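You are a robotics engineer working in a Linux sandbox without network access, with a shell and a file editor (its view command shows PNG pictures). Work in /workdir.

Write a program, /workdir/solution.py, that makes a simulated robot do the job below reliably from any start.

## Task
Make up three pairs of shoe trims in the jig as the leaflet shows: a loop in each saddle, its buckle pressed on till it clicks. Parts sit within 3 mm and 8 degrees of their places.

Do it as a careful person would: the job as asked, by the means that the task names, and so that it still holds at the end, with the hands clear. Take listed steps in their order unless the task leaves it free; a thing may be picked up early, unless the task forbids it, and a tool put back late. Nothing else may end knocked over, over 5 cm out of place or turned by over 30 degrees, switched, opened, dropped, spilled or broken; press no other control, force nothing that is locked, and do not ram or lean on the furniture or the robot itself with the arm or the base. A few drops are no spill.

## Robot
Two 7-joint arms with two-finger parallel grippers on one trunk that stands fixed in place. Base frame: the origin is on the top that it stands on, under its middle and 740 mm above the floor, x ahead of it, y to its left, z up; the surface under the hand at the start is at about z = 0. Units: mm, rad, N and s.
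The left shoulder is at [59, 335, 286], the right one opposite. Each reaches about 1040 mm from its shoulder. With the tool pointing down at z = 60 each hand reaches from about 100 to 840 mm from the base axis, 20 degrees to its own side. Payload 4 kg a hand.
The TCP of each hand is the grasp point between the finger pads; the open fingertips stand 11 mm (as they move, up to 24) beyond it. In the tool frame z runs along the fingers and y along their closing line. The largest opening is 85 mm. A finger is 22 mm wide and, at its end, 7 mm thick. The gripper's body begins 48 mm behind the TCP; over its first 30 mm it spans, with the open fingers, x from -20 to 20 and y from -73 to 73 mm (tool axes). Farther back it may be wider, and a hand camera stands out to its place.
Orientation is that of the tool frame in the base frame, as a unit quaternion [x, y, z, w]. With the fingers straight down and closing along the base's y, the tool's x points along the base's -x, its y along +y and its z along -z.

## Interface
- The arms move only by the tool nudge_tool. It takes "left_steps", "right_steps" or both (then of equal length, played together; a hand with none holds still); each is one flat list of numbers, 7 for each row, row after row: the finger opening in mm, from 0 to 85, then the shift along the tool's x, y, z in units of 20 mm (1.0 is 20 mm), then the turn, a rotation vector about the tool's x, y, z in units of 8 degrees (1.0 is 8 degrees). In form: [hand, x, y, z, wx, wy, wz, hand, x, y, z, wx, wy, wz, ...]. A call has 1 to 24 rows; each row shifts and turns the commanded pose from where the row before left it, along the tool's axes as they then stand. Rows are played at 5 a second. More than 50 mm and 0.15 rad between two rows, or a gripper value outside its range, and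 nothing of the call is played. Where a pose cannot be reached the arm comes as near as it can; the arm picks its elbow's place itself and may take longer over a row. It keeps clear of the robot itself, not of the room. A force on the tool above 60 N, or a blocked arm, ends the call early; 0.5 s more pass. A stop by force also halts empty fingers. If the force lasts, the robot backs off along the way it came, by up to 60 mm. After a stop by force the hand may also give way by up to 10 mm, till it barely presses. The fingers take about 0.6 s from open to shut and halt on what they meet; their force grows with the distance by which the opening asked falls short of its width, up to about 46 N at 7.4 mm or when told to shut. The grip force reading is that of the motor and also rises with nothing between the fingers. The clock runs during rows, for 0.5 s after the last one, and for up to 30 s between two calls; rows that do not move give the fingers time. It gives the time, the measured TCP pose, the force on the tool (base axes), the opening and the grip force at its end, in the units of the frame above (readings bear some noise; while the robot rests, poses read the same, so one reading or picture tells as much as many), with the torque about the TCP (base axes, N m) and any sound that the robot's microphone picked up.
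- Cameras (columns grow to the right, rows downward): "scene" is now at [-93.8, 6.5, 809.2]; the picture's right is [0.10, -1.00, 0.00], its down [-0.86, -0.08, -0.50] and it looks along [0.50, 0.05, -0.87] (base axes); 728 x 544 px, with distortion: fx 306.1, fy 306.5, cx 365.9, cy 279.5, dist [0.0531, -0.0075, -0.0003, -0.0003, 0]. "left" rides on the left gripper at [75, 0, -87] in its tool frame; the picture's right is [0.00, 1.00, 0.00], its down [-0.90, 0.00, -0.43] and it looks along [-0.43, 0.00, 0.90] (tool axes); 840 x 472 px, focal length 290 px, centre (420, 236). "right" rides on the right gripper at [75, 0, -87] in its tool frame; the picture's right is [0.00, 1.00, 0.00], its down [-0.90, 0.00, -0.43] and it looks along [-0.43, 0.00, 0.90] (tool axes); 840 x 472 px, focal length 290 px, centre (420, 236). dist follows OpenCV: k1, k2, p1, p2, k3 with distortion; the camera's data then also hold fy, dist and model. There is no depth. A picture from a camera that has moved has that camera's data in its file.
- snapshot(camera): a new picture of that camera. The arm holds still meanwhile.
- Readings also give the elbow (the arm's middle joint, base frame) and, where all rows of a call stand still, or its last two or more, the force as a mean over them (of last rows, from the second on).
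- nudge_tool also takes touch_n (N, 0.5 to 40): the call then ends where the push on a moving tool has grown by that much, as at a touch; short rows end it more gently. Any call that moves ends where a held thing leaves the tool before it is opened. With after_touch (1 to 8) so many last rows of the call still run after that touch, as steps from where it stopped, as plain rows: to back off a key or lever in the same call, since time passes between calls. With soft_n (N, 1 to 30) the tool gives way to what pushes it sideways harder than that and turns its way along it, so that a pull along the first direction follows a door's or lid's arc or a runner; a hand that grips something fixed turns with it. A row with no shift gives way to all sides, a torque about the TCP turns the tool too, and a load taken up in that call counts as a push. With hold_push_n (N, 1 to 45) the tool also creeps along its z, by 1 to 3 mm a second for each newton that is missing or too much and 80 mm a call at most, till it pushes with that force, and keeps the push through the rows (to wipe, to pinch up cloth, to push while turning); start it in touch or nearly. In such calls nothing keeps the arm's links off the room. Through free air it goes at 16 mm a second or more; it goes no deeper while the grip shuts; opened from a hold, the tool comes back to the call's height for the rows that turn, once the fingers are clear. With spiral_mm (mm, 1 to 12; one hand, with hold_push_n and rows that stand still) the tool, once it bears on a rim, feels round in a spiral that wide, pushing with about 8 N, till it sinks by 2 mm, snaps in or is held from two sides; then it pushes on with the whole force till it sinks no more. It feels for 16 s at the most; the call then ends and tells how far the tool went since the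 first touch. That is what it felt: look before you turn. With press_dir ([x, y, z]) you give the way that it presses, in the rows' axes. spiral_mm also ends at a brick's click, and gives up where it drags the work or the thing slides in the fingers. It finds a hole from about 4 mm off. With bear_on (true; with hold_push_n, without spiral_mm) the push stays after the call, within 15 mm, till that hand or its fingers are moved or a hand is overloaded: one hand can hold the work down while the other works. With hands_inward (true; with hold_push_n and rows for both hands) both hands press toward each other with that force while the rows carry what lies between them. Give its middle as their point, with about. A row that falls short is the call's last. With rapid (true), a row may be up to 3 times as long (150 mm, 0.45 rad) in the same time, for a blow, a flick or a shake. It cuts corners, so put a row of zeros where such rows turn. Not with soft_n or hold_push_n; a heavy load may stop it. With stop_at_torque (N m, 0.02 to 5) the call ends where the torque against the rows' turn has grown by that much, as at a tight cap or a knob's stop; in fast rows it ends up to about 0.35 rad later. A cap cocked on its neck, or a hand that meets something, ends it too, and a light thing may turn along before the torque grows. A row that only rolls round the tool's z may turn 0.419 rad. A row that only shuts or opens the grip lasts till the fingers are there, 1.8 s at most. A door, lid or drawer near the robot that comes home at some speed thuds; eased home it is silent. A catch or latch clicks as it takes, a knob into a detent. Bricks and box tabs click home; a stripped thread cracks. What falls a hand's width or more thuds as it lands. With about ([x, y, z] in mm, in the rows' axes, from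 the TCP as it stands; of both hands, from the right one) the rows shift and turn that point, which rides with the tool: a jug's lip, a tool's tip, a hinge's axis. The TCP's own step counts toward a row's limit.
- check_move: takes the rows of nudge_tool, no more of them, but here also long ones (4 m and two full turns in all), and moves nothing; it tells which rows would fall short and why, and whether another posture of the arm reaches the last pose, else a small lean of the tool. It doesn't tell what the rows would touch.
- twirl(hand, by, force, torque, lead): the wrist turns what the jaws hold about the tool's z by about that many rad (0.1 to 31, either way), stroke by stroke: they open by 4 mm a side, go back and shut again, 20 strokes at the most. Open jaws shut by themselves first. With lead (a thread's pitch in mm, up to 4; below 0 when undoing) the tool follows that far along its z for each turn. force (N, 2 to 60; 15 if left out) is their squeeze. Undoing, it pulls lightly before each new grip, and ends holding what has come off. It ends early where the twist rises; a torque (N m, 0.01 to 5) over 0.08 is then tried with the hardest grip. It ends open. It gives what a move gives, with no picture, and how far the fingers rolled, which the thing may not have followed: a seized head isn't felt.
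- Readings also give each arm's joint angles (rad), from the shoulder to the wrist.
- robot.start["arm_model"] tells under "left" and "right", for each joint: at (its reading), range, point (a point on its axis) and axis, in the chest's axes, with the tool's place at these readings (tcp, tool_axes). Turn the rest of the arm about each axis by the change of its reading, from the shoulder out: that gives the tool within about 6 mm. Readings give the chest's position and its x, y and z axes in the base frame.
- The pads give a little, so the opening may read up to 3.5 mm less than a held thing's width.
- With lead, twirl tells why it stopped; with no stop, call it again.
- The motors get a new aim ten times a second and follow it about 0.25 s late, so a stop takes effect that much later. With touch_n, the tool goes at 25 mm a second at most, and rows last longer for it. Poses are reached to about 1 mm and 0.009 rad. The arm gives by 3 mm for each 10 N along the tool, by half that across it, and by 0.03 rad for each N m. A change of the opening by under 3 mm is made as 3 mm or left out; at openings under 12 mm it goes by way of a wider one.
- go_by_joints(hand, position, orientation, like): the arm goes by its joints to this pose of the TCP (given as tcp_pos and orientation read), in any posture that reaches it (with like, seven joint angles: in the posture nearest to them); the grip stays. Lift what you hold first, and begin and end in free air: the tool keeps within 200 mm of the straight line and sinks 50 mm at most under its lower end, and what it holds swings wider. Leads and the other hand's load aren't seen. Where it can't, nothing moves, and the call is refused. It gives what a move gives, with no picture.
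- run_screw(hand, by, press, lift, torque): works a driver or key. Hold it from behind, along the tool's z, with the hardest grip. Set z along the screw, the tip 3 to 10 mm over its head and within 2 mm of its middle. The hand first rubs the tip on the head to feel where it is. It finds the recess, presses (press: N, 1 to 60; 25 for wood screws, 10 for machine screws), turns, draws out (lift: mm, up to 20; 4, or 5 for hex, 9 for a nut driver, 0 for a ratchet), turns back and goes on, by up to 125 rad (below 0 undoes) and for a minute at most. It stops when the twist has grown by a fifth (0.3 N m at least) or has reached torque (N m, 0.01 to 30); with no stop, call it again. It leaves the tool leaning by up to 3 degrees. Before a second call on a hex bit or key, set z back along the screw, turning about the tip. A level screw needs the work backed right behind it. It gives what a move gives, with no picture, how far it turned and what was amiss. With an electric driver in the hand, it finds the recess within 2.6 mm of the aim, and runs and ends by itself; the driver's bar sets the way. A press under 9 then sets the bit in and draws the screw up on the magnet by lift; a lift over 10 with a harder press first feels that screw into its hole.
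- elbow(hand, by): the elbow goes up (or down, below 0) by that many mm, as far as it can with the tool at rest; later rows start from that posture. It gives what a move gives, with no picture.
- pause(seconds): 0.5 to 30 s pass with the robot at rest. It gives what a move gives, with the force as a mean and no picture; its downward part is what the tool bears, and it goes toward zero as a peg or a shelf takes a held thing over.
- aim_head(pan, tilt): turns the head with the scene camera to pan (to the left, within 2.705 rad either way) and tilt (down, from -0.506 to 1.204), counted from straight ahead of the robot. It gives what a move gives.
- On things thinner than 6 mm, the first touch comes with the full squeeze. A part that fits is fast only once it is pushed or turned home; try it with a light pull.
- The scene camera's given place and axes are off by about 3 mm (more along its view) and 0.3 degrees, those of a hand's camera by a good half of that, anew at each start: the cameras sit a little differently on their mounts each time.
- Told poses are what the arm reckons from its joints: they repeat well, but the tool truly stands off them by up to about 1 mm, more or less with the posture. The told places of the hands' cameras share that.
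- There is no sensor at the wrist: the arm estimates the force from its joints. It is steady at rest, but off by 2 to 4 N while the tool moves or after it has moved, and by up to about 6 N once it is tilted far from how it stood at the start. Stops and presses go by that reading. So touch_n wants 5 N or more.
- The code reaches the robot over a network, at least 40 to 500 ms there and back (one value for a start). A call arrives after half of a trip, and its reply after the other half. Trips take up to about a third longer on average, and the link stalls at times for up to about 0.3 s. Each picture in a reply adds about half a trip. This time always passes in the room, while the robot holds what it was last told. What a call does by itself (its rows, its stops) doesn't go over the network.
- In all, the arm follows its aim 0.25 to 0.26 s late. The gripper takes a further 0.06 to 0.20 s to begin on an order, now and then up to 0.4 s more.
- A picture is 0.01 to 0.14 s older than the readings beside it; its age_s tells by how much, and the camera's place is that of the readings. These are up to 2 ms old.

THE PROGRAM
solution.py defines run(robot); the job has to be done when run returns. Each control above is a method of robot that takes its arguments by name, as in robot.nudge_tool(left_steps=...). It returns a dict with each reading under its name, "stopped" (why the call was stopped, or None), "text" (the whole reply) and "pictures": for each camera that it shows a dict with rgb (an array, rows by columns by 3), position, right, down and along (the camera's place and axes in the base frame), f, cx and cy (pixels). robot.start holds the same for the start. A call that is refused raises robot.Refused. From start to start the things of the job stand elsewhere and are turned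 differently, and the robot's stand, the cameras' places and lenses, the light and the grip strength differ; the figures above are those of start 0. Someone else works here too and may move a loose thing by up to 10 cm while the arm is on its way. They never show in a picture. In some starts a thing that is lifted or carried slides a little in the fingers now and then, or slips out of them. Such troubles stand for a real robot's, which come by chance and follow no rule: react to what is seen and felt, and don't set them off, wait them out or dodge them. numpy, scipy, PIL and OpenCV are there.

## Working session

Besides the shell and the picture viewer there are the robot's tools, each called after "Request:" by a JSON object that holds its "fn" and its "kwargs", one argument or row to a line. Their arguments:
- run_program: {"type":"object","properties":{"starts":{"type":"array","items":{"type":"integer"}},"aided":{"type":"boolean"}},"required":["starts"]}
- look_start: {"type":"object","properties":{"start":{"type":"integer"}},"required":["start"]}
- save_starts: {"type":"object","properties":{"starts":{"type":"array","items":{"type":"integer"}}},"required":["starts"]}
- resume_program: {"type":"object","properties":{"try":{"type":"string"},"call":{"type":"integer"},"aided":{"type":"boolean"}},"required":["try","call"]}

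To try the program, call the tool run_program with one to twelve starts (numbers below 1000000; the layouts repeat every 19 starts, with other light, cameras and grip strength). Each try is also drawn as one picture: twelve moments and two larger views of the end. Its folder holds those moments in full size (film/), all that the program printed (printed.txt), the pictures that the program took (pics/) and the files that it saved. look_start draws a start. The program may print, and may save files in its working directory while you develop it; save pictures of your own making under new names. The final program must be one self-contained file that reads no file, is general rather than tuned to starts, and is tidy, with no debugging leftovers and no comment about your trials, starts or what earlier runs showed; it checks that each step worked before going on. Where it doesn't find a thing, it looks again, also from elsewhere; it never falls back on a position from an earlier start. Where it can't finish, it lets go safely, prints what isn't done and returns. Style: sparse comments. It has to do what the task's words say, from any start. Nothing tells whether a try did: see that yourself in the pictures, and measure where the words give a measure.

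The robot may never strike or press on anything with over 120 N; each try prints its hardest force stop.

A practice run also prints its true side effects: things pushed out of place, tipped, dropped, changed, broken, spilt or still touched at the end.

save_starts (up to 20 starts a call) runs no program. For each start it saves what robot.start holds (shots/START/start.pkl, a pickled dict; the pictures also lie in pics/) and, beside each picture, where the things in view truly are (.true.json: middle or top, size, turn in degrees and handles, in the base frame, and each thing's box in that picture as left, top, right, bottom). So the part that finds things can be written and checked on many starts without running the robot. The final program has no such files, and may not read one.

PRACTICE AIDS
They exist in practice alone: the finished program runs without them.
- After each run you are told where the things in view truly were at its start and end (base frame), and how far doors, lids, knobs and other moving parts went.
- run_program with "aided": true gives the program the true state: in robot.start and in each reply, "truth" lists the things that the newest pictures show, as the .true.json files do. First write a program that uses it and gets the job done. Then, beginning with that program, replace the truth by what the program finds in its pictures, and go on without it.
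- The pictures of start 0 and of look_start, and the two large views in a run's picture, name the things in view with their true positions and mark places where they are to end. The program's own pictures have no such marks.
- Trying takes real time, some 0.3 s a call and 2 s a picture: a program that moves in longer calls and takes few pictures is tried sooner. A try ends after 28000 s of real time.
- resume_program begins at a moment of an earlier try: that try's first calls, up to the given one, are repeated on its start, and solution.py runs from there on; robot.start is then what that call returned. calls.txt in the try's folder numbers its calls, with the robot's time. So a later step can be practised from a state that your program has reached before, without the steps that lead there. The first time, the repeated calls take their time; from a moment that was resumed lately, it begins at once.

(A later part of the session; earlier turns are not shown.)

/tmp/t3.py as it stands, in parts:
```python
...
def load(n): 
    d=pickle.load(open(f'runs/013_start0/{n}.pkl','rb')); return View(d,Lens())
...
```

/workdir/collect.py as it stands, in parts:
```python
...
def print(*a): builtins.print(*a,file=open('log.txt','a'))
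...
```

```bash
cd /workdir && cat src/p6_arm.py src/p7_plan.py
```

```text
# ---------------------------------------------------------------- arms

UPPER_ARM, FOREARM, HAND_LENGTH = 420.8, 314.4, 309.5
SWIVELS = np.array([0, 15, -15, 32, -32]) * DEG


def zyz(R, sign):
    """Angles about z, y and z that make up these rotations, with the middle one of the given sign."""
    return (np.arctan2(sign * R[..., 1, 2], sign * R[..., 0, 2]), sign * np.arccos(np.clip(R[..., 2, 2], -1, 1)),
            np.arctan2(sign * R[..., 2, 1], -sign * R[..., 2, 0]))


class Arm:
    def __init__(self, robot, name):
        self.robot, self.name, self.lens = robot, name, Lens()
        self.side = 1 if name == 'left' else -1
        self.shoulder = np.array([60, 330 * self.side, 286])
        self.signs = np.array([-self.side, 1, self.side, 1, self.side, 1, self.side])
        self.limits = np.array(robot.start['arm_model'][name]['range'])
        self.reading, self.sounds, self.load = robot.start, [], np.zeros((0, 3))
        self.aim, self.opening = self.tool, min(85, self.width)

    @property
    def tool(self):
        return pose(self.reading[f'{self.name}_tcp_pos'], Rotation.from_quat(self.reading[f'{self.name}_orientation']).as_rotvec())

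    @property
    def joints(self):
        return np.array(self.reading[f'{self.name}_joint angles'])

    @property
    def width(self):
        return self.reading[f'{self.name}_grip_width']

    @property
    def holding(self):
        return self.width > self.opening + 1

    def tool_at(self, joints):
        a = np.moveaxis(joints * self.signs, -1, 0)
        return (pose(self.shoulder) @ spin(Z, a[0]) @ spin(Y, a[1]) @ pose(Z * UPPER_ARM, a[2][..., None] * Z) @ spin(Y, a[3])
                @ pose(Z * FOREARM, a[4][..., None] * Z) @ spin(Y, a[5]) @ pose(Z * HAND_LENGTH, (a[6] + np.pi)[..., None] * Z))

    def postures(self, tools):
        """Ten postures for each tool pose, with a cost for each that is infinite where it is out of reach."""
        tools = tools[..., None, :, :]
        wrist = tools[..., :3, 3] - HAND_LENGTH * tools[..., :3, 2] - self.shoulder
        bend = np.arccos(np.clip((dot(wrist, wrist) - UPPER_ARM ** 2 - FOREARM ** 2) / (2 * UPPER_ARM * FOREARM), -1, 1))
        lean = np.arccos(unit(wrist)[..., 2]) - np.arctan2(FOREARM * np.sin(bend), UPPER_ARM + FOREARM * np.cos(bend))
        swivel = np.tile(SWIVELS, 2)
        upper = spin(unit(wrist), swivel) @ spin(Z, np.arctan2(wrist[..., 1], wrist[..., 0])) @ spin(Y, lean)
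        hand = inv(upper @ spin(Y, bend)) @ tools @ spin(Z, np.pi)
        q = np.stack(np.broadcast_arrays(*zyz(upper, np.where(upper[..., 2, 0] > 0, -1, 1)), bend,
                                         *zyz(hand, np.repeat([1, -1], len(SWIVELS)))), -1) * self.signs
        room = np.minimum(q - self.limits[:, 0], self.limits[:, 1] - q)
        awkward = np.hypot(np.sin(np.minimum(abs(q[..., 5]), 1)), .5 * np.cos(q[..., 4]))
        cost = (abs(swivel) + abs(q[..., 2]) + 4 * np.maximum(0, .3 - room[..., [4, 5, 6]]).sum(-1)
                + 4 * np.maximum(0, .1 - room[..., 3]) + 5 * np.maximum(0, .4 - awkward))
        return q, np.where((room > [.1, .1, .1, .025, .1, .1, .1]).all(-1) & (bend > .4) & (abs(q[..., 0]) < 2.2), cost, np.inf)

    def travel(self, joints):
        return abs(joints - self.joints).max(-1)

    def note(self, reading):
        self.reading = reading
        if reading.get('heard'):
            self.sounds.append(str(reading['heard']))
        if reading['stopped']:
            self.aim = self.tool
        return not reading['stopped']

    def clicked(self):
        return any('snap' in sound or 'click' in sound for sound in self.sounds)

    def route(self, goal, clear):
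        """Postures by which the joints can get to the goal while the hand stays clear, or None."""
        def free(a, b, leaving=False):
            n = int(abs(b - a).max() / .025) + 2
            tools = self.tool_at(a + (b - a) * np.linspace(0, 1, n)[:, None])
            ok = clear(tools)
            if leaving:
                ok |= (norm(tools[:, :3, 3] - tools[0, :3, 3]) < 50) & (np.cumsum(ok) == 0) & (tools[:, 2, 3] > tools[0, 2, 3] - 2)
            return ok.all()

        start = self.joints
        if free(start, goal, True):
            return [goal]
        tools = self.tool_at(start + (goal - start) * np.array([[.5], [.2], [.8], [0], [1]]))
        shifts = grid((0, -70, -140, 70), (0,), (30, 90, 180, 280))
        vias = (pose(shifts[np.argsort(norm(shifts))])[:, None] @ tools).reshape(-1, 4, 4)
        q, cost = self.postures(vias[clear(vias)])
        cost = cost + abs(q - start).max(-1) + abs(q - goal).max(-1)
        for via, costs in zip(q, cost):
            if costs.min() < np.inf and free(start, via[costs.argmin()], True) and free(via[costs.argmin()], goal):
                return [via[costs.argmin()], goal]
        return None

    def swing(self, goal, clear):
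        """Go to this posture through free air. False if there is no way or the move was cut short."""
        for q in self.route(goal, clear) or ():
            T = self.tool_at(q)
            try:
                reading = self.robot.go_by_joints(hand=self.name, position=T[:3, 3].tolist(), like=q.tolist(),
                                                  orientation=Rotation.from_matrix(T[:3, :3]).as_quat().tolist())
            except self.robot.Refused:
                return False
            self.aim = T
            if not self.note(reading) or norm(self.tool[:3, 3] - T[:3, 3]) > 5:
                return False
            if q is goal:
                return True
        return False

    def rows(self, target, step):
        change = inv(self.aim) @ target
        shift, turn = change[:3, 3], rotvec(change)
        n = int(np.clip(np.ceil(max(norm(shift) / step, norm(turn) / .1)), 1, 24))
        shifts = turned(spin(-turn, np.arange(n) / n), shift[None] / n)[:, 0]
        return np.column_stack([np.full(n, self.opening), shifts / 20, np.tile(turn / n / (8 * DEG), (n, 1))]).ravel().tolist()

    def slide(self, target, step=20, **options):
        """Go to this pose in a straight line. False if the move was cut short."""
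        reading = self.robot.nudge_tool(**{f'{self.name}_steps': self.rows(target, step)}, **options)
        self.aim = target
        return self.note(reading)

    def can_slide(self, target):
        return 'fall short' not in self.robot.check_move(**{f'{self.name}_steps': self.rows(target, 10)})['text']

    def stay(self, rows, **options):
        return self.note(self.robot.nudge_tool(**{f'{self.name}_steps': [float(self.opening), 0, 0, 0, 0, 0, 0] * rows}, **options))

    def push(self, force, rows=6, **options):
        """Bear straight down with this force."""
        self.stay(rows, hold_push_n=force, press_dir=(-self.tool[2, :3]).tolist(), **options)
        self.aim = self.tool

    def grip(self, opening):
        self.opening = opening
        return self.stay(3)

    def view(self):
        return View(self.robot.snapshot(camera=self.name)['pictures'][self.name], self.lens, self.width)


# ---------------------------------------------------------------- planning

DOWN, HALF_TURN = spin(Y, np.pi), spin(Z, np.array([0, np.pi]))
REGRASP = 5


def grips(axis, width, rim, spots, depths, skews):
    """Ways to pinch a part across this axis: tool poses in its frame, their widths and their costs."""
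    g = grid(range(len(spots)), np.arange(0, 360, 6) * DEG, depths, (0, np.pi), np.array(skews) * DEG)
    spots, tip, skew = spots[g[:, 0].astype(int)], fingertip(width), g[:, 4]
    aside = width / 2 * np.sin(abs(skew))
    tools = (pose(spots, g[:, 1:2] * axis) @ spin(Z, np.pi / 2 * axis[0]) @ DOWN @ spin(X, skew)
             @ pose((g[:, 2] + aside - tip)[:, None] * Z, g[:, 3:4] * Z))
    contact = moved(inv(tools), rim)
    hold = (np.clip((tip - contact[..., 2] - aside[:, None]) / (max(depths) / 3), 0, 1) * (abs(contact[..., 0]) < 11)).sum(1)
    cost = 4 * np.maximum(0, 1 - hold / 20) + .04 * norm(spots[:, :2]) + 5 * abs(skew)
    return tools[hold > 7], np.full((hold > 7).sum(), width), cost[hold > 7]


GRIPS = {
    LOOP: [np.concatenate(column) for column in zip(
        grips(Y, 29, loop_arch(np.arange(-32, 33), 0, 1.4), loop_arch(np.array([0, 7, -7, 14, -14, 21, -21]), 0, 1.4),
              (3.5, 5.5, 7.8, 11), (0, 15, -15)),
        grips(X, 65.6, grid((0,), range(-14, 15), (-3.4,)), grid((0,), (0, 6, -6), (-3.4,)), (1, 2, 4, 7, 11), (0, 8, -8, 16, -16)))],
    BUCKLE: grips(Y, 29, grid(np.r_[-11:-5:.5, 5.5:11.5:.5], (0,), (.9,)), np.array([.9 * Z]), (2.8, 3.6, 6), (0, 12, -12)),
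}
PLAIN_GRIPS = spin(Y, np.array([-6, 0, 6]) * DEG) @ DOWN @ pose(-23.5 * Z)


def lean(tools):
    return np.arccos(np.clip(-tools[..., 2, 2], -1, 1))


def hand_points(opening):
    return np.concatenate([fingers(opening), HAND_BODY])


def hover(tools, points, along):
    """The tool poses drawn back, in the given directions, until the hand is above everything on the table."""
    rise = np.maximum(76 - moved(tools, points)[..., 2].min(-1), 30)
    return pose(along * (rise / along[..., 2])[..., None]) @ tools


def posture(arm, tools, above):
    """The best posture for hovering from which the arm can also go down to the tool pose, and its cost."""
    (low, cost), (high, extra) = arm.postures(tools), arm.postures(above)
    cost = np.where(abs(high - low).max(-1) < 1, cost + .3 * extra + .15 * arm.travel(high), np.inf)
    return np.take_along_axis(high, cost.argmin(-1)[..., None, None], -2)[..., 0, :], cost.min(-1)


class Planner:
    """Weighs up how to take one part and where to put it: into its saddle, or on the table for a better grip."""

    def __init__(self, room, arms, item, saddle, failures):
        self.room, self.arms, self.item, self.saddle, self.failures = room, arms, item, saddle, failures
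        self.shape = item.shape
        self.heights = room.heights([item, room.seated.get((LOOP, saddle))])
        self.grown = [cv2.dilate(self.heights, disc(radius)) for radius in (1, 3)]
        self.lies = spin(X, np.array([0, 90, -90, 180] if self.shape is LOOP else [0]) * DEG)
        self.lies[:, 2, 3] = -turned(self.lies, self.shape.skin)[..., 2].min(1)
        self.turns = np.array([1, 2, 2, 3][:len(self.lies)])
        self.stages = None
        self.at_best = {arm: self.seating(arm, PLAIN_GRIPS)[1].min() for arm in arms}

    def tightness(self, tools, *openings):
        """A cost for how closely the hand passes other things; infinite where it would run into them."""
        digits = moved(tools, np.concatenate([fingertips(opening) for opening in openings[:-1]] + [fingers(openings[-1])]))
        body = moved(tools, HAND_BODY)
        exact, close, roomy = (gap(heights, digits) for heights in (self.heights, *self.grown))
        cost = .6 * np.clip(1.2 - roomy, 0, 4) + 2.5 * np.clip(.6 - close, 0, 3) + 4 * np.maximum(0, -exact)
        cost += 4 * (np.minimum(gap(self.room.clutter, digits), gap(self.room.clutter, body)) < 0)
        return np.where((exact > -2.5) & (gap(self.grown[1], body) > 4), cost, np.inf)

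    def distrust(self, arm, tools):
        """A cost for being like a move that has failed before."""
        cost = np.zeros(tools.shape[:-2])
        for name, T in self.failures:
            apart = norm(tools[..., :3, 3] - T[:3, 3]) / 40 + norm(norm(tools[..., :3, :3] - T[:3, :3])) / .6
            cost += (name == arm.name) * 4 * np.exp(-apart ** 2)
        return np.minimum(cost, 8)

    def access(self, arm, tools, opening, along, load=None):
        """Hovering postures for these tool poses, and the cost of getting there."""
        points = hand_points(opening) if load is None else np.concatenate([hand_points(opening), load])
        above = hover(tools, points, along)
        q, cost = posture(arm, tools, above)
        cost = cost + self.distrust(arm, tools) + np.maximum(0, -arm.side * tools[..., 1, 3] - 60) / 60
        return q, np.where(gap(self.room.ceiling, moved(above, points)) > 0, cost, np.inf)

    def seating(self, arm, grips):
        """For each grip and both ways round: the hovering posture and the cost of going straight into the saddle."""
        tools = self.room.seat(self.shape, self.saddle) @ HALF_TURN @ grips[:, None]
        fits = (abs(grips[:, 1, 1]) > .9) & (lean(grips) < (26 if self.shape is LOOP else 13) * DEG)
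        cost = 2 * lean(grips) + 6 * abs(grips[:, 1, 2]) + .03 * abs(grips[:, 0, 3] + grips[:, 0, 2] * 20)
        if self.shape is BUCKLE:
            # Fingertips that reach below the buckle would meet the loop before the prongs do.
            overhang = -moved(grips, fingertips(29))[..., 2].min(-1)
            fits, cost = fits & (overhang < 3.8), cost + 2 * np.maximum(0, overhang - 2)
        q, costs = np.zeros((len(grips), 2, 7)), np.full((len(grips), 2), np.inf)
        if fits.any():
            q[fits], costs[fits] = self.access(arm, tools[fits], 29, Z, self.shape.box * [1, 1, 0] + 32 * Z)
            costs[fits] += cost[fits, None] + self.tightness(tools[fits], 29, 40)
        return q, costs

    def suits(self, arm, grip):
        """Whether this grip is good enough to seat the part with."""
        return grip is not None and self.seating(arm, grip[None])[1].min() < min(self.at_best.values()) + 2 * REGRASP

    def laying(self, grips, width):
        """For each grip and each way to lie on the table: its cost, and how far the part has to fall."""
        tools = self.lies @ grips[:, None]
        fall = np.maximum(0, 1 - moved(tools, fingertips(width))[..., 2].min(-1))
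        cost = REGRASP * self.turns + lean(tools) + .25 * fall + min(*self.at_best.values(), 20)
        return np.where((lean(tools) < 52 * DEG) & (fall < 8), cost, np.inf), fall

    def free_places(self):
        """For each way to lie, poses on bare table from which the part can be taken further, with their costs."""
        bare = (np.maximum(self.heights, self.room.clutter) == 0).astype('u1')
        spots = grid(range(140, 500, 20), range(AREA[2], AREA[3], 20), (0,))
        space = cv2.distanceTransform(bare, cv2.DIST_L2, 5)[index(spots)]
        way = .002 * (norm(spots - self.item.pose[:3, 3]) + norm(spots - self.room.jig[:3, 3])) + .03 * np.maximum(0, 65 - space)
        best = [i for i in np.argsort(way) if space[i] > 42 and i % 2 == 0][:90]
        places = (pose(spots[best])[:, None] @ spin(Z, np.arange(0, 360, 30) * DEG)).reshape(-1, 4, 4)
        way, stages = way[best].repeat(12), []
        seaters = [arm for arm in self.arms if self.at_best[arm] < np.inf]
        for lie, angle in zip(self.lies, (0, -45, 45, 135)):
            grip = spin(X, angle * DEG) @ spin(Z, np.pi / 2) @ DOWN @ pose(-18 * Z) if angle else DOWN @ pose(-22.4 * Z)
            tools, opening = (places @ lie @ grip)[:, None] @ HALF_TURN, 78 if angle else 41
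            tools[..., 2, 3] += 3 + 6 * bool(angle)
            onward = np.min([self.access(arm, tools, opening, -tools[..., :3, 2])[1] for arm in (self.arms if angle else seaters or self.arms)], 0)
            stages.append((places @ lie, way + (onward + self.tightness(tools, opening)).min(1)))
        return stages

    def staging(self, arm, grip, width):
        """The best place on the table for a part held like this: (cost, the part's pose, hovering posture)."""
        self.stages = self.stages or self.free_places()
        options = [(np.inf, None, None)]
        (costs,), (falls,) = self.laying(grip[None], width)
        for (places, onward), cost, fall in zip(self.stages, costs, falls):
            if cost < np.inf and np.isfinite(onward).any():
                places, onward = pose(fall * Z) @ places[onward < np.inf], onward[onward < np.inf]
                q, access = self.access(arm, places @ grip, width, Z, moved(inv(grip), self.shape.box))
                total = cost + onward + access + self.tightness(places @ grip, width, width + 12)
                options.append((total.min(), places[total.argmin()], q[total.argmin()]))
        return min(options, key=lambda option: option[0])

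    def grasp(self, arms, bias):
        """The best way to take the part: (arm, grip, width, opening, hovering posture), or None."""
        grips, widths, costs = GRIPS[self.shape]
        options = []
        for width, margin in itertools.product(np.unique(widths), (6.5, 4, 2.5)):
            chosen = (widths == width) & (lean(self.item.pose @ grips) < 55 * DEG)
            some, opening = grips[chosen], width + 2 * margin
            tools = self.item.pose @ some
            cost = costs[chosen] + lean(tools) + .25 * (6.5 - margin) + self.tightness(tools, width, width + margin, opening)
            kept = np.argsort(cost)[:min(np.isfinite(cost).sum(), 900)]
            some, tools, cost = some[kept], tools[kept], cost[kept]
            for arm in arms if len(some) else ():
                q, access = self.access(arm, tools, opening, -tools[:, :3, 2])
                direct, laid = self.seating(arm, some)[1].min(1), self.laying(some, width)[0].min(1)
                for i in np.flatnonzero(access + np.minimum(direct, laid) < np.inf):
                    options.append((cost[i] + access[i] + bias(arm), direct[i], laid[i] + 1, (arm, some[i], width, opening, q[i])))
        options.sort(key=lambda option: option[0] + min(option[1:3]))
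        best, weighed = (np.inf, None), []
        for cost, direct, laid, plan in options:
            if cost + min(direct, laid) > best[0] - .3 or len(weighed) > 25:
                break
            arm, grip, width = plan[:3]
            if direct > laid and not any(arm is other and norm(grip[:3, :3] - like[:3, :3]).max() < .15 for other, like in weighed):
                weighed.append((arm, grip))
                direct = min(direct, self.staging(arm, grip, width)[0])
            best = min(best, (cost + direct, plan), key=lambda option: option[0])
        return best[1]
```

```bash
cd /workdir && cat src/p8_job.py; cat devtail.py; ls src
```

```text
# ---------------------------------------------------------------- the job

SEARCH = np.array([(0, 0, 0), (0, 0, 0), (1.4, 0, 0), (-1.4, 0, 0), (0, 1.4, 0), (0, -1.4, 0)])
PRESS_OPENING = 24


class Stuck(Exception):
    pass


class Job:
    def __init__(self, robot):
        self.robot = robot
        self.arms = [Arm(robot, 'left'), Arm(robot, 'right')]
        self.active, self.room = None, None
        self.failures, self.doubts, self.snapped = [], [], set()
        self.surveys, self.stale = 0, True

    # ---- getting about

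    def clear(self, arm):
        points = np.concatenate([hand_points(arm.opening), arm.load])
        return lambda tools: gap(self.room.ceiling, moved(tools, points)) > 0

    def reach(self, arm, tools, cost):
        """Go to the cheapest of these tool poses that can be reached."""
        q, costs = arm.postures(tools)
        costs = costs + .5 * arm.travel(q) + np.where(self.clear(arm)(tools), cost, np.inf)[:, None]
        for _ in range(8):
            i, j = np.unravel_index(costs.argmin(), costs.shape)
            if costs[i, j] == np.inf:
                break
            if arm.swing(q[i, j], self.clear(arm)):
                return True
            costs = costs + 3 * np.exp(-norm(q - q[i, j]) ** 2)
        return False

    def park(self, arm):
        places = pose(grid((210, 300), (590 * arm.side,), (300,)))[:, None] @ spin(Z, np.arange(0, 360, 30) * DEG) @ DOWN
        return self.reach(arm, places.reshape(-1, 4, 4), 0)

    def use(self, arm):
        if arm is not self.active:
            self.park(next(other for other in self.arms if other is not arm))
        self.active = arm
        return arm

    def nearer(self, point):
        return self.arms[0 if point[1] > self.room.jig[1, 3] / 2 else 1]

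    # ---- looking

    def look(self, arm, target, distance, seen=(), twist=0):
        """A picture of the target, from a direction unlike those of the views already seen. None if there is no way."""
        g = grid(np.array([0, 14, 28, 40]) * DEG, np.arange(0, 360, 30) * DEG, np.arange(0, 360, 30) * DEG, (1, 1.3))
        g = g[(g[:, 0] > 0) | (g[:, 1] == 0)]
        rays = pose(target) @ spin(Z, g[:, 1]) @ spin(Y, np.pi - g[:, 0]) @ spin(Z, g[:, 2]) @ pose(-Z * distance * g[:, 3:])
        tools = rays @ spin(X, -14 * DEG) @ inv(CAMERA)
        cost = .7 * lean(tools) + g[:, 0] + 5 * (g[:, 3] - 1)
        for view in seen:
            apart = np.arccos(np.clip(rays[:, :3, 2] @ unit(target - view.camera[:3, 3]), -1, 1))
            cost += 4 * np.exp(-apart / (20 * DEG)) + twist * np.maximum(0, rays[:, :3, 0] @ view.camera[:3, 0]) ** 2
        sight = target + (rays[:, None, :3, 3] - target) * np.linspace(.3, 1, 15)[:, None]
        cost[gap(self.room.ceiling, sight + 45 * Z) < 0] = np.inf
        return arm.view() if self.reach(self.use(arm), tools, cost) else None

    def looks(self, arm, target, distance, count, seen=(), twist=0):
        views = list(seen)
        for _ in range(count):
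            view = self.look(arm, target, distance, views, twist)
            views += [view] if view else []
        return views

    def find_jig(self):
        picture = self.robot.start['pictures']['scene']
        for pan in (None, 0, .5, -.5):
            if pan is not None:
                self.robot.aim_head(pan=pan, tilt=1.05)
                picture = self.robot.snapshot(camera='scene')['pictures']['scene']
            scene = View(picture, Lens())
            scene.lens.learn_table([scene])
            (score, jig), = spot_fixture(JIG, [scene], (60, 600, -650, 650), 2, np.arange(-45, 46, 3) * DEG)
            if score > .36:
                self.room = Room(scene, jig)
                return
        raise Stuck('the jig was not found')

    def calibrate(self, arm):
        """Learn how the hand's camera sits, from views of the jig."""
        views, jig = [], self.room.jig
        for count in (4, 2, 2):
            views = self.looks(arm, jig[:3, 3] + 25 * Z, 210, count, views, twist=2)
            if len(views) < 3:
                continue
            arm.lens.offset = np.eye(4)
            yaws = np.arctan2(jig[1, 0], jig[0, 0]) + np.arange(-4, 5) * DEG
            found, score = calibrate(arm.lens, views, spot_fixture(JIG, views, around(jig, 150), 1.5, yaws)[0][1])
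            if score > .5:
                self.room.jig = found
                return views
        raise Stuck(f'the {arm.name} hand camera could not make out the jig')

    def survey(self):
        """Look over the table round the jig and note all that lies there. Each round looks from other places."""
        middle = int(self.room.jig[1, 3])
        shift, height = ((0, 320), (60, 270), (-70, 270))[self.surveys % 3]
        area, views = (20, 580, max(middle - 560, -800), min(middle + 560, 800)), []
        spots = grid((150, 380), middle + shift + np.arange(-400, 401, 200), (10,))
        for arm in sorted(self.arms, key=lambda arm: arm is not self.active):
            own = [] if arm.lens.table is not None else self.calibrate(arm)
            todo = [spot for spot in spots if self.nearer(spot) is arm]
            while todo:
                todo.sort(key=lambda spot: -norm(spot - arm.tool[:3, 3]))
                own += self.looks(arm, todo.pop(), height, 1)
            if arm.lens.table is None:
                arm.lens.learn_table(own)
            views += own
        self.room.find_rests(views, area)
        self.room.find_parts(views, area)
        self.room.find_clutter(views, area)
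        self.surveys, self.stale = self.surveys + 1, False

    def inspect(self, arm, item):
        """Look at the part closely until its pose is certain. False if it isn't there."""
        shape, views, score = item.shape, [], 0
        for count in (2, 1, 1):
            views = self.looks(arm, item.pose[:3, 3], 185, count, views)
            if len(views) > 1:
                T, score = fit_part(shape, item.colour, views, item.pose)
                if score < .3 * shape.sure or (score > shape.sure and (shape is LOOP or T[2, 2] > .99)):
                    break
        if score < .72 * shape.sure or self.room.taken_for_seated(Item(shape, item.colour, T)):
            self.doubts.append(item)
            self.room.loose.remove(item)
            self.stale |= item.score > .72 * shape.sure
            return False
        self.room.jig = adjusted(JIG, views, self.room.jig)
        self.room.rests = [adjusted(REST, views, rest) for rest in self.room.rests]
        item.pose, item.score = T, score
        self.room.settle(item)
        return True

    def sits(self, item, saddle, views=()):
        """Whether the part is seen to be in its place."""
        for count in (max(0, 2 - len(views)), 1, 1):
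            views = self.looks(self.active, self.room.seat(item.shape, saddle)[:3, 3], 185, count, views)
            if len(views) > 1:
                self.room.jig = adjusted(JIG, views, self.room.jig)
                starts = self.room.seat(item.shape, saddle) @ NUDGES
                item.pose, score = best_fit(item.shape, item.colour, views, starts, (((4, 3, 3, 2, 2), 1),), LEVEL)
                if score > .55 * item.shape.sure and self.room.in_place(item, saddle):
                    return True
        self.stale = True
        return False

    def audit(self):
        """Look over the jig; whatever is no longer in its place has to be found and seated again."""
        seated = self.room.seated
        views = self.looks(self.nearer(self.room.jig[:3, 3]), self.room.jig[:3, 3] + 30 * Z, 200, 3, twist=2)
        for shape, saddle in itertools.product((BUCKLE, LOOP), range(len(SADDLES))):
            item = seated.get((shape, saddle))
            if item and (shape is BUCKLE or (BUCKLE, saddle) not in seated):
                if not self.sits(item, saddle, best_views(views, item.pose)):
                    del seated[shape, saddle]

    def held(self, arm, item, grip):
        """Look at the part in the hand. Gives the view and the grip as seen, which is None if the hand is empty."""
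        view, shape, stages = arm.view(), item.shape, (((6, 4, 3), 6), ((3, 2, 2), 1))
        if not arm.holding:
            return view, None
        if shape is BUCKLE:
            # One view hardly tells a buckle's depth, and so near the fingertips it can only slide along its length.
            starts = arm.tool @ inv(grip) @ pose(grid((0, 3, -3, 7, -7), (0,), (0,)))
            T, score = best_fit(shape, item.colour, [view], starts, stages, PLANAR)
            return view, inv(T) @ arm.tool if score > .3 * shape.sure else grip
        slides = pose(grid((0, 4, -4, 9, -9), (0,), (0, 4, -4)))[:, None] @ spin(Y, np.array([0, 12, -12]) * DEG)
        starts = arm.tool @ pose(Z * 22) @ slides.reshape(-1, 4, 4) @ pose(Z * -22) @ inv(grip)
        shape = shape.squeezed(abs(grip[:2, 1]).argmax(), arm.width)
        kept, kept_score = best_fit(shape, item.colour, [view], starts[:1], (((3, 2, 2), 1),), PLANAR)
        T, score = best_fit(shape, item.colour, [view], starts, stages, PINCHED if abs(grip[1, 1]) > .99 else FREE)
        return view, inv(T if score > max(1.03 * kept_score, .4 * shape.sure) else kept) @ arm.tool

    # ---- handling

    def fail(self, arm, tool):
        self.failures.append((arm.name, tool))
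        return False

    def withdraw(self, arm, along):
        points = np.concatenate([hand_points(arm.opening), arm.load])
        return arm.slide(hover(arm.aim, points, along), step=12)

    def release(self, arm, opening):
        arm.grip(min(85, opening))
        arm.load, arm.aim = arm.load[:0], arm.tool
        self.withdraw(arm, -arm.aim[:3, 2])

    def pick(self, item, saddle):
        """Take the part up. Gives (arm, grip, width), or something false."""
        def plan(arms):
            return Planner(self.room, self.arms, item, saddle, self.failures).grasp(arms, lambda arm: .3 * (arm is not self.active))

        arm = (plan(self.arms) or [self.nearer(item.pose[:3, 3])])[0]
        if not self.inspect(arm, item):
            return None
        chosen = plan(self.arms)
        if chosen and chosen[0] is not arm:
            arm = chosen[0]
            chosen = self.inspect(arm, item) and plan([arm])
        if not chosen:
            self.doubts.append(item)
            return None
        _, grip, width, opening, q = chosen
        tool = item.pose @ grip
        self.use(arm).grip(opening)
        if not arm.swing(q, self.clear(arm)) or not arm.can_slide(tool):
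            return self.fail(arm, tool)
        T, score = best_fit(item.shape, item.colour, [arm.view()], item.pose @ NUDGES, (((4, 3, 2, 2), 1),), PLANAR)
        if score < .4 * item.shape.sure or item.distance(T) > 3.5:
            return self.fail(arm, tool)
        arm.slide(tool @ pose(-Z * 25), touch_n=15)
        arm.slide(tool, step=3, touch_n=6)
        if norm(arm.tool[:3, 3] - tool[:3, 3]) > 3:
            self.withdraw(arm, -tool[:3, 2])
            return self.fail(arm, tool)
        grip = inv(item.pose) @ arm.tool
        arm.grip(width - (12 if item.shape is BUCKLE else 6 if width < 40 else 9))
        if not arm.holding or not width - 8 < arm.width < width + 2:
            self.release(arm, opening)
            return self.fail(arm, tool)
        arm.load = moved(inv(grip), item.shape.box)
        self.withdraw(arm, unit(Z - tool[:3, 2]))
        return arm, grip, width

    def lower(self, arm, tool):
        """Bring the hand down to this pose until it touches. Gives how far above it the hand stands then."""
        arm.slide(pose(Z * 14) @ tool, step=10, touch_n=15)
        arm.slide(pose(Z * -3) @ tool, step=2, touch_n=6)
        return arm.tool[2, 3] - tool[2, 3]

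    def lay_aside(self, arm, item, grip, width, planner):
        """Put the part on bare table, to be taken again in a better way."""
        for _ in range(5):
            cost, place, q = planner.staging(arm, grip, width)
            if cost == np.inf:
                break
            tool = place @ grip
            if arm.swing(q, self.clear(arm)) and arm.can_slide(tool):
                if self.lower(arm, tool) < 7 or not arm.holding:
                    self.stale |= not arm.holding
                    item.pose = place
                    return self.release(arm, width + 12)
                self.withdraw(arm, Z)
            self.fail(arm, tool)
        self.put_back(arm, item, grip, width)

    def put_back(self, arm, item, grip, width):
        tool = item.pose @ grip
        above = hover(tool, np.concatenate([hand_points(arm.opening), arm.load]), Z)
        if self.reach(arm, above[None], 0):
            self.lower(arm, tool)
            self.release(arm, width + 8)
        else:
            self.put_down(arm)
        self.fail(arm, tool)

    def put_down(self, arm):
        """Set what the hand holds on whatever is under it."""
        arm.slide(pose(-Z * moved(arm.tool, arm.load)[:, 2].min()) @ arm.aim, step=5, touch_n=6)
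        self.release(arm, arm.width + 12)
        self.stale = True

    def aim(self, arm, item, grip, saddle):
        """From above the saddle: the grip as it now is, and the tool pose that seats the part."""
        view, grip = self.held(arm, item, grip)
        if grip is None:
            return None, None
        self.room.jig = adjusted(JIG, [view], self.room.jig)
        tools = self.room.seat(item.shape, saddle) @ HALF_TURN @ grip
        return grip, tools[(tools[:, :3, 0] @ arm.tool[:3, 0]).argmax()]

    def insert(self, arm, shape, saddle, tool):
        """Lower the held part into its place; a buckle then feels for the slots with its prongs."""
        arm.sounds.clear()
        height = self.lower(arm, tool)
        if shape is LOOP or not arm.holding:
            return height < 2.5 and arm.holding
        if not -2 < height < 6:
            return False
        arm.push(10, rows=3, spiral_mm=4)
        if arm.clicked():
            self.snapped.add(saddle)
        return True

    def deliver(self, arm, item, grip, width, saddle):
        """Put the held part into its saddle if the grip allows that, else on the table. True in the first case."""
        planner = Planner(self.room, self.arms, item, saddle, self.failures)
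        _, grip = self.held(arm, item, grip)
        for offset in SEARCH:
            if not planner.suits(arm, grip):
                break
            (q,), (cost,) = planner.seating(arm, grip[None])
            if not arm.swing(q[cost.argmin()], self.clear(arm)):
                self.fail(arm, self.room.seat(item.shape, saddle) @ HALF_TURN[cost.argmin()] @ grip)
                continue
            grip, tool = self.aim(arm, item, grip, saddle)
            if not planner.suits(arm, grip):
                break
            if not arm.can_slide(tool):
                self.fail(arm, tool)
            elif self.insert(arm, item.shape, saddle, pose(turned(self.room.jig, offset)) @ tool):
                self.release(arm, 40)
                return True
            else:
                self.withdraw(arm, Z)
        if arm.holding and grip is not None:
            self.lay_aside(arm, item, grip, width, planner)
        else:
            arm.load, self.stale = arm.load[:0], True
            arm.grip(40)
        return False

    def press(self, saddle):
        """Press the buckle with both fingertips, harder and harder. True if it clicks."""
        tools = self.room.seat(BUCKLE, saddle) @ spin(Z, np.pi / 2) @ HALF_TURN @ DOWN @ pose(-Z * (fingertip(PRESS_OPENING) + 4))
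        for arm in sorted(self.arms, key=lambda arm: arm is not self.active):
            q, cost = posture(arm, tools, hover(tools, hand_points(PRESS_OPENING), Z))
            for i in np.argsort(cost)[:np.isfinite(cost).sum()]:
                self.use(arm).grip(PRESS_OPENING)
                if arm.swing(q[i], self.clear(arm)) and arm.can_slide(tools[i]):
                    arm.sounds.clear()
                    self.lower(arm, tools[i])
                    for force in (14, 22, 30, 38, 45):
                        if not arm.clicked() and abs(arm.tool[2, 3] - tools[i, 2, 3]) < 5:
                            arm.push(force)
                    arm.push(2)
                    self.withdraw(arm, Z)
                    if arm.clicked():
                        self.snapped.add(saddle)
                    return arm.clicked()
        return False

    # ---- the whole

    def choose(self, shape, colour):
        """The most promising loose part of this kind; one that lies on the jig comes first."""
        def promise(item):
            doubts = sum(other.shape is shape and item.distance(other.pose) < 20 for other in self.doubts)
            in_the_way = item.score > .8 * shape.sure and item.distance(self.room.jig) < 115
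            return min(item.score / shape.sure, 1) + .002 * item.pose[2, 3] - .2 * doubts + .4 * in_the_way

        for _ in range(3):
            if self.stale:
                self.survey()
            items = [item for item in self.room.loose if item.shape is shape and item.colour == colour and promise(item) > .2]
            if items:
                return max(items, key=promise)
            self.stale = True
        return None

    def fill(self, shape, saddle):
        for _ in range(12):
            item = self.choose(shape, WANTED[shape][saddle % 3])
            if item is None:
                return
            if not self.room.in_place(item, saddle) or (shape is BUCKLE and saddle not in self.snapped):
                taken = self.pick(item, saddle)
                if not taken or not self.deliver(taken[0], item, *taken[1:], saddle):
                    continue
            if self.sits(item, saddle) and (shape is LOOP or saddle in self.snapped or self.press(saddle)):
                self.room.loose.remove(item)
                self.room.seated[shape, saddle] = item
                self.failures.clear()
                return

    def missing(self, shapes=(LOOP, BUCKLE)):
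        seated = self.room.seated if self.room else {}
        return [key for key in itertools.product(shapes, range(len(SADDLES))) if key not in seated]

    def work(self):
        self.find_jig()
        for shapes in ((LOOP,), (LOOP, BUCKLE)):
            for _ in range(3):
                for shape, saddle in self.missing(shapes):
                    if shape is LOOP or (LOOP, saddle) in self.room.seated:
                        self.fill(shape, saddle)
                self.audit()
                if not self.missing(shapes):
                    break

    def finish(self):
        for arm in self.arms if self.room else ():
            if len(arm.load):
                self.put_down(arm)
            self.park(arm)


def run(robot):
    job = Job(robot)
    for step in (job.work, job.finish):
        try:
            step()
        except Exception as trouble:
            print(f'Had to stop: {trouble!r}')
    for shape, saddle in job.missing():
        print(f'Not done: the {WANTED[shape][saddle % 3]} {shape.name} of the {("far", "near")[saddle // 3]} row.')
    if not job.missing():
        print('All six trims are made up.')


import builtins, pickle, time, traceback
from PIL import Image, ImageDraw
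np.set_printoptions(precision=1, suppress=True, linewidth=250)
def log(*a): builtins.print(*a, file=open('log.txt', 'a'))
def P(T): return 'None' if T is None else '%s y%.1f t%.1f' % (T[:3, 3], np.degrees(np.arctan2(T[1, 0], T[0, 0])), np.degrees(np.arccos(np.clip(T[2, 2], -1, 1))))
def Gs(G):
    if G is None: return 'None'
    I = inv(G); return 'part-in-tool %s pitch %.1f roll %.1f' % (I[:3, 3], np.degrees(np.arctan2(I[0, 2], -I[2, 2])), np.degrees(np.arcsin(I[1, 2])))
class Proxy:
    def __init__(s, r): s.r = r; s.start = r.start; s.Refused = r.Refused; s.n = 0; s.t = 0; s.truth = None
    def __getattr__(s, k):
        def f(**kw):
            s.n += 1
            try: out = getattr(s.r, k)(**kw)
            except s.r.Refused as e:
                log('   REFUSED', s.n, k, np.array(kw.get('position', 0)), str(e)[:160]); raise
            s.t = out.get('time', s.t)
            h = kw.get('hand') or kw.get('camera') or ('left' if 'left_steps' in kw else 'right')
            if h + '_tcp_pos' in out:
                builtins.print(s.n, k[:5], h[0], out[h + '_tcp_pos'], 'F', out[h + '_ft_force'], 'w', out[h + '_grip_width'], out[h + '_grasp_force'], kw.get(h + '_steps', [''])[0], {a: b for a, b in kw.items() if a in ('touch_n', 'hold_push_n', 'spiral_mm')} or '', out.get('heard') or '', str(out.get('stopped') or '')[:12] + str(out.get('stopped') or '')[30:90], file=open('all.txt', 'a'))
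            if k == 'snapshot': s.truth = out.get('truth')
            if k == 'check_move':
                if 'fall short' in out['text']: log('   SHORT', s.n, out['text'][:200])
            elif out.get('heard') or (out.get('stopped') and 'as much as was asked' not in str(out['stopped'])): log('   #%d' % s.n, k, kw.get('hold_push_n', ''), 'stopped:', str(out.get('stopped'))[:150], 'heard:', out.get('heard'))
            return out
        return f
DUMP = []
def hook(cls, name, after):
    f = getattr(cls, name)
    def g(self, *a, **k):
        r = f(self, *a, **k); after(self, r, *a); return r
    setattr(cls, name, g)
def crop(v, shape, T, txt, r=80):
    u = v.pixels(T[None, :3, 3])[0].astype(int)
    im = Image.fromarray(v.rgb).crop((u[0] - r, u[1] - r, u[0] + r, u[1] + r)).resize((4 * r, 4 * r), Image.BICUBIC); d = ImageDraw.Draw(im)
    Q, _, vis = shape.outline(moved(inv(T), v.camera[None, :3, 3]))
    for a, b in (v.pixels(moved(T, Q))[vis] - u + r + .5) * 2: d.rectangle([a - .5, b - .5, a + .5, b + .5], fill=(0, 255, 0))
    d.text((2, 2), txt, fill=(255, 255, 0)); im.save('c%04d_%s.png' % (R.n, txt.split()[0]))
def truth_of(T):
    ts = [t for t in R.truth or () if t['name'] in ('slotted loop', 'pronged buckle')]
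    if not ts: return ''
    t = min(ts, key=lambda t: norm(T[:3, 3] - t['centre'])); return 'err %s %.1f tilt %s' % (T[:3, 3] - t['centre'], (np.degrees(np.arctan2(T[1, 0], T[0, 0])) - t['yaw'] + 90) % 180 - 90, t['tilt'])
def h_held(job, r, arm, item, grip):
    v, G = r; log('  #%d held w%.1f' % (R.n, arm.width), Gs(G), '| was', Gs(grip), truth_of(arm.tool @ inv(G)) if G is not None else '')
    if G is not None: crop(v, item.shape, arm.tool @ inv(G), 'held')
    if 0: DUMP.append(dict(n=R.n, rgb=v.rgb, told=v.told, focal=v.focal, centre=v.centre, opening=v.opening, offset=v.lens.offset, table=v.lens.table, tool=arm.tool, grip=grip, G=G, shape=item.shape.name, colour=item.colour, jig=job.room.jig, truth=R.truth))
hook(Job, 'held', h_held)
hook(Job, 'survey', lambda job, r: log('#%d t%.0f SURVEY' % (R.n, R.t), len(job.room.rests), 'rests;', '; '.join('%s %s %.2f %s' % (i.colour, i.shape.name[0], i.score, i.pose[:3, 3].round().astype(int)) for i in job.room.loose)))
hook(Job, 'choose', lambda job, r, shape, colour: log('#%d t%.0f choose' % (R.n, R.t), colour, shape.name, r and P(r.pose)))
hook(Job, 'inspect', lambda job, r, arm, item, *a: log('  #%d inspect' % R.n, arm.name, r and '%.2f %s %s' % (item.score, P(item.pose), truth_of(item.pose))))
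hook(Job, 'sits', lambda job, r, item, saddle, *a: log('  #%d sits' % R.n, r, item.shape.name, saddle, P(inv(job.room.seat(item.shape, saddle)) @ item.pose), truth_of(item.pose)))
hook(Job, 'insert', lambda job, r, arm, shape, saddle, tool: log('  #%d insert' % R.n, r, (arm.tool - tool)[:3, 3], 'w', arm.width))
hook(Job, 'audit', lambda job, r: log('#%d t%.0f AUDIT missing' % (R.n, R.t), [(s.name, k) for s, k in job.missing()]))
def guard(name):
    f = getattr(Job, name)
    def g(self):
        try: f(self)
        except Exception: log(traceback.format_exc()); raise
    setattr(Job, name, g)
guard('work'); guard('finish')
hook(Job, 'pick', lambda job, r, *a: log('  #%d pick' % R.n, r and '%s w%.0f lean %.0f' % (r[0].name, r[2], lean(a[0].pose @ r[1]) / DEG)))
hook(Job, 'fail', lambda job, r, arm, tool: log('  #%d FAIL' % R.n, traceback.extract_stack()[-3].name, traceback.extract_stack()[-3].lineno, arm.name, P(tool), 'at', arm.tool[:3, 3], 'w', arm.width))
hook(Job, 'lower', lambda job, r, arm, tool: log('  #%d lower h %.1f' % (R.n, r), P(tool), 'off', (arm.tool - tool)[:2, 3], 'F', arm.reading[arm.name + '_ft_force']))
hook(Job, 'press', lambda job, r, saddle: log('  #%d press' % R.n, r))
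hook(Job, 'lay_aside', lambda job, r, arm, item, *a: log('  #%d laid' % R.n, P(item.pose)))
hook(Job, 'deliver', lambda job, r, *a: log('  #%d deliver' % R.n, r))
_run = run
def run(robot):
    global R
    R = Proxy(robot); t0 = time.time()
    try: _run(R)
    except Exception: log(traceback.format_exc()); builtins.print(traceback.format_exc()[-300:])
    log('END calls %d time %.0f real %.0f' % (R.n, R.t, time.time() - t0))

p1_geom.py
p2_view.py
p3_shapes.py
p4_match.py
p5_room.py
p6_arm.py
p7_plan.py
p8_job.py
```

```bash
cd /workdir && cat dev.py | head -120; cat ed.py; cat an lg al; cat /tmp/pl.py; ls shots runs | head -80; cat exhead.py
```

```text
import os; os.environ['OMP_NUM_THREADS']='1'
import pickle,time,glob,json,sys
from PIL import Image,ImageDraw
for f in sorted(glob.glob('/workdir/src/p[0-9]*.py')): exec(compile(open(f).read(),f,'exec'))
np.set_printoptions(precision=2,suppress=True,linewidth=200)
cv2.setNumThreads(1)
def yaw_of(T): return np.arctan2(T[1,0],T[0,0])/DEG
def dataset(n,cal=True):
    d=pickle.load(open(glob.glob(f'/workdir/runs/01[45]_start{n}/data.pkl')[-1] if n!=13 else '/workdir/runs/015_start13/data.pkl','rb'))
    d['lens']={a:Lens() for a in('left','right')}
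    for k in('cal','survey','close'):
        vs=[]
        for p in d[k]:
            v=View(p,d['lens'][p['arm']],p['width']); v.p=p; v.arm=p['arm']; vs.append(v)
        d[k]=vs
    for a,l in d['lens'].items(): l.learn_table([v for v in d['cal']+d['survey'] if v.arm==a])
    f=f'/tmp/cal{n}.pkl'
    if cal and os.path.exists(f):
        c=pickle.load(open(f,'rb')); d['jig']=c['jig']
        for a in d['lens']: d['lens'][a].offset=c[a]
    return d
SETS=[0,1,3,4,7,8,9,11,12,13,16,17,18]
def draw(v,shape,T,r=60,s=3,txt='',centre=None,col=(0,255,0)):
    u=v.pixels(T[None,:3,3] if centre is None else np.array([centre],float))[0].astype(int)
    im=Image.fromarray(v.rgb).crop((u[0]-r,u[1]-r,u[0]+r,u[1]+r)).resize((2*r*s,2*r*s),Image.BICUBIC); dr=ImageDraw.Draw(im)
    P,_,vis=shape.outline(moved(inv(T),v.camera[None,:3,3])); uv=(v.pixels(moved(T,P))[vis]-u+r+.5)*s
    for a,b in uv: dr.rectangle([a-.5,b-.5,a+.5,b+.5],fill=col)
    dr.text((2,2),txt,fill=(255,255,0)); return im
def tilt_of(T): return np.degrees(np.arccos(np.clip(T[2,2],-1,1)))
def closeups(d):
    out={}
    for v in d['close']: out.setdefault(tuple(v.p['target']),[]).append(v)
    return [(next(t for t in d['things'] if tuple(t['centre'])==k),vs) for k,vs in out.items()]
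KINDS={'slotted loop':(LOOP,('red','tan','black')),'pronged buckle':(BUCKLE,('gold','silver','black'))}
def true_colour(t,V):
    sh,cs=KINDS[t['name']]; T=pose(t['centre'],Z*t['yaw']*DEG)[None]
    return cs[int(np.argmax([coloured(sh,c,V,T)[0] for c in cs]))]
def err(T,t): return T[:3,3]-t['centre'],(yaw_of(T)-t['yaw']+90)%180-90,tilt_of(T)-t['tilt']
class Run:
    """views of a try by call number"""
    def __init__(s,name):
        s.dir=f'/workdir/runs/{name}/'
        calls=[int(l.split()[0]) for l in open(s.dir+'calls.txt') if l.split()[-1]=='snapshot']
        for l in open(s.dir+'log.txt'):
            if 'REFUSED' in l: k=int(l.split()[1]); calls=[c+(c>=k) for c in calls]
        files=sorted((f for f in os.listdir(s.dir+'pics') if f.endswith('.png') and not f.startswith('000')),key=lambda f:int(f.split('_')[0]))
        assert len(calls)==len(files),(len(calls),len(files))
        s.files=dict(zip(calls,files)); s.lens={a:Lens() for a in('left','right')}
        s.w={}; last={'l':85,'r':85}; rows={}
        for l in open(s.dir+'all.txt'):
            p=l.split(); rows[int(p[0])]=(p[2],float(p[p.index('w')+1]))
        for n in range(1,max(calls)+1):
            if n in rows: last[rows[n][0]]=rows[n][1]
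            if n in s.files: s.w[n]=last[s.files[n].split('_')[1][0]]
        f=f'/tmp/lens_{name}.pkl'
        if os.path.exists(f): s.lens,s.jigs=pickle.load(open(f,'rb')); return
        s.jigs={}
        for a,l in s.lens.items():
            ns=[n for n in calls if a in s.files[n]]
            V=[s.view(n) for n in ns[:4]]; l.learn_table([s.view(n) for n in ns[:9]])
            jig=spot_fixture(JIG,V,(100,520,-500,400),2,np.arange(-2,3)*DEG)[0][1]
            s.jigs[a],sc=calibrate(l,V,jig)
        pickle.dump((s.lens,s.jigs),open(f,'wb'))
    def view(s,n):
        f=s.files[n]; p=json.load(open(s.dir+'pics/'+f[:-3]+'json')); p['rgb']=np.array(Image.open(s.dir+'pics/'+f).convert('RGB'))
        a=f.split('_')[1][:-4]; v=View(p,s.lens[a],s.w[n]); v.arm=a; v.n=n; return v
    def views(s,a,b): return [s.view(n) for n in s.files if a<=n<=b]
def sub(path, a, b):
    path='/workdir/src/'+path if not path.startswith('/') else path
    s=open(path).read(); assert s.count(a)==1,(path,a,s.count(a)); open(path,'w').write(s.replace(a,b))
def between(path, a, b, new):
    path='/workdir/src/'+path if not path.startswith('/') else path
    s=open(path).read(); assert s.count(a)==1,(path,a,s.count(a)); i=s.index(a); j=s.index(b,i+1) if b else len(s); open(path,'w').write(s[:i]+new+s[j:])
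#!/bin/sh
# anomalies: an RUN from to maxlines
/workdir/lg $1 ${2:-0} ${3:-99999} 5000 ${5:-140} | grep -v "held w\|deliver True\|lower h\|sank and\|sits True\|insert True\|pick False\|heard: snap\|press True\|deliver False" | sed 's/err \[/e[/; s/inspect /i /; s/choose //; s/SURVEY.*/SURVEY/' | head -${4:-60}
#!/bin/sh
# lg RUN fromcall tocall [maxlines]
awk -v a=$2 -v b=$3 '{n=$1; sub("#","",n); if (n ~ /^[0-9]+$/) last=n+0; if (last>=a && last<=b) print}' /workdir/runs/$1/log.txt | sed 's/  */ /g; s/\[ /[/g; s/part-in-tool//g; s/nudge_tool//; s/stopped: stopped in row//; s/heard: None//' | cut -c1-${5:-150} | head -${4:-70}
#!/bin/sh
# al RUN from to
awk -v a=$2 -v b=$3 '$1>=a && $1<=b' /workdir/runs/$1/all.txt | sed 's/, /,/g; s/the force on the tool changed.*/TOUCH/; s/stopped in r//; s/  */ /g' | tr -d "{}'" | cut -c1-130 | head -60
exec(open('/workdir/dev.py').read())
class R: pass
def fake(n):
    r=R(); r.start=pickle.load(open(f'/workdir/shots/{n}/start.pkl','rb')); return r
def room_of(n):
    f=f'/tmp/room{n}.pkl'; d=dataset(n); sc=View(d['scene'],Lens()); sc.lens.learn_table([sc]); room=Room(sc,d['jig'])
    V=d['survey']+d['cal']; jy=int(d['jig'][1,3]); area=(30,560,max(jy-560,-800),jy+560)
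    if os.path.exists(f):
        room.rests,L=pickle.load(open(f,'rb')); room.loose=[Item(LOOP if a=='loop' else BUCKLE,*b) for a,*b in L]
    else:
        room.find_rests(V,area); room.find_parts(V,area); pickle.dump((room.rests,[(i.shape.name,i.colour,i.pose,i.score) for i in room.loose]),open(f,'wb'))
    room.find_clutter(V,area); return d,room
if __name__=='__main__':
  for n in map(int,sys.argv[1:]):
    d,room=room_of(n); r=fake(n); arms=[Arm(r,'left'),Arm(r,'right')]; t0=time.time(); out=[]
    for it in room.loose:
        t=min((t for t in d['things'] if t['name'] in KINDS),key=lambda t:norm(it.pose[:3,3]-t['centre']))
        if norm(it.pose[:3,3]-t['centre'])>10: continue
        k=WANTED[it.shape].index(it.colour)+3; P=Planner(room,arms,it,k,[]); p=P.grasp(arms,lambda a:0)
        if p is None: out.append(f'NONE {it.shape.name} {t["centre"]} {t["tilt"]}'); continue
        arm,G,w,o,q=p; di=P.seating(arm,G[None])[1].min(); ti=P.tightness((it.pose@G)[None],w,o)[0]
        if di==np.inf or ti>1 or o-w<9:
            s=f'{it.shape.name} {t["centre"]} t{t["tilt"]} {arm.name} w{w:.0f} m{(o-w)/2} lean {lean(it.pose@G)/DEG:.0f}/{lean(G)/DEG:.0f} tight {ti:.1f} '
            if di==np.inf: c,T,_=P.staging(arm,G,w); s+=f'stage {c:.1f} {T[:3,3].round()} t{tilt_of(T):.0f}'
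            out.append(s)
    print(n,'%.0fs'%(time.time()-t0),len(room.loose),'\n   '.join(['']+out),flush=True)
runs:
002_start0
003_start0
005_start0
006_start0
007_start0
008_start0
009_start0
010_start0
011_start0
012_start0
013_start0
014_start0
014_start13
015_start1
015_start11
015_start12
015_start13
015_start16
015_start17
015_start18
015_start3
015_start4
015_start7
015_start8
015_start9
016_start0
016_start3
017_start0
017_start4
018_start0
019_start0
020_start0
021_start0
022_start0
023_start0
023_start4
024_start1
024_start13
024_start2
024_start3
024_start5
024_start8
025_start0
026_start0

shots:
0
1
10
1017
11
12
13
14
15
16
17
18
19
2
20
3
36
39
4
5
58
6
7
8
9
np.set_printoptions(precision=1, suppress=True, linewidth=250)
def truth(robot, arm, near, name='pronged buckle'):
    ts=[t for t in robot.snapshot(camera=arm.name)['truth'] if t['name']==name]
    t=min(ts,key=lambda t:norm(np.array(t['centre'])-near)); return pose(t['centre'],Z*t['yaw']*DEG),t
def goto(arm,T):
    q,c=arm.postures(T); c=c+.3*arm.travel(q); return arm.swing(q[c.argmin()],lambda t:t[:,2,3]>60)
def F(arm): return np.array(arm.reading[arm.name+'_ft_force'])
def G(arm): return arm.reading[arm.name+'_grasp_force']
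```

View /workdir/shots/1/pics/000_scene.png

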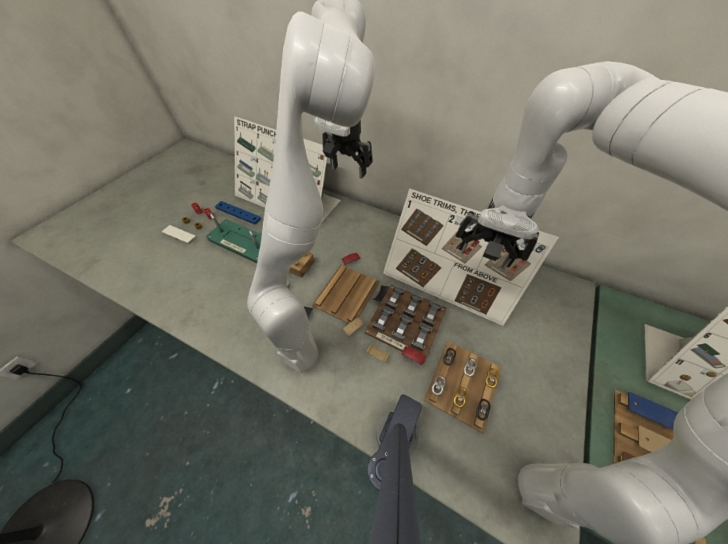

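```bash
cd /workdir && cat > /tmp/ls.py <<'E'
import json,glob
for n in list(range(0,21))+[36,39,58,1017]:
    ts={}
    for f in glob.glob(f'/workdir/shots/{n}/pics/*.true.json'):
        d=json.load(open(f)); d=d if isinstance(d,list) else d.get('things',d)
        for t in d:
            if t['name'] in('slotted loop','pronged buckle'): ts[tuple(t['centre'])]=t
            elif 'jig' in t['name']: jig=t
    L=[t for t in ts.values() if t['name']=='slotted loop']; B=[t for t in ts.values() if t['name']!='slotted loop']
    odd=[(t['name'][0],t['centre'],round(t['yaw']),t['tilt']) for t in ts.values() if t['tilt']>6 or (t['name'][0]=='p' and abs(t['centre'][2]-22.6)>1.5) or (t['name'][0]=='s' and abs(t['centre'][2]-24)>2.5)]
    print(n,n%19,'jig',jig['centre'],len(L),len(B),odd)
E
python /tmp/ls.py
```

```text
Traceback (most recent call last):
  File "/tmp/ls.py", line 11, in <module>
    print(n,n%19,'jig',jig['centre'],len(L),len(B),odd)
                       ^^^
NameError: name 'jig' is not defined
```

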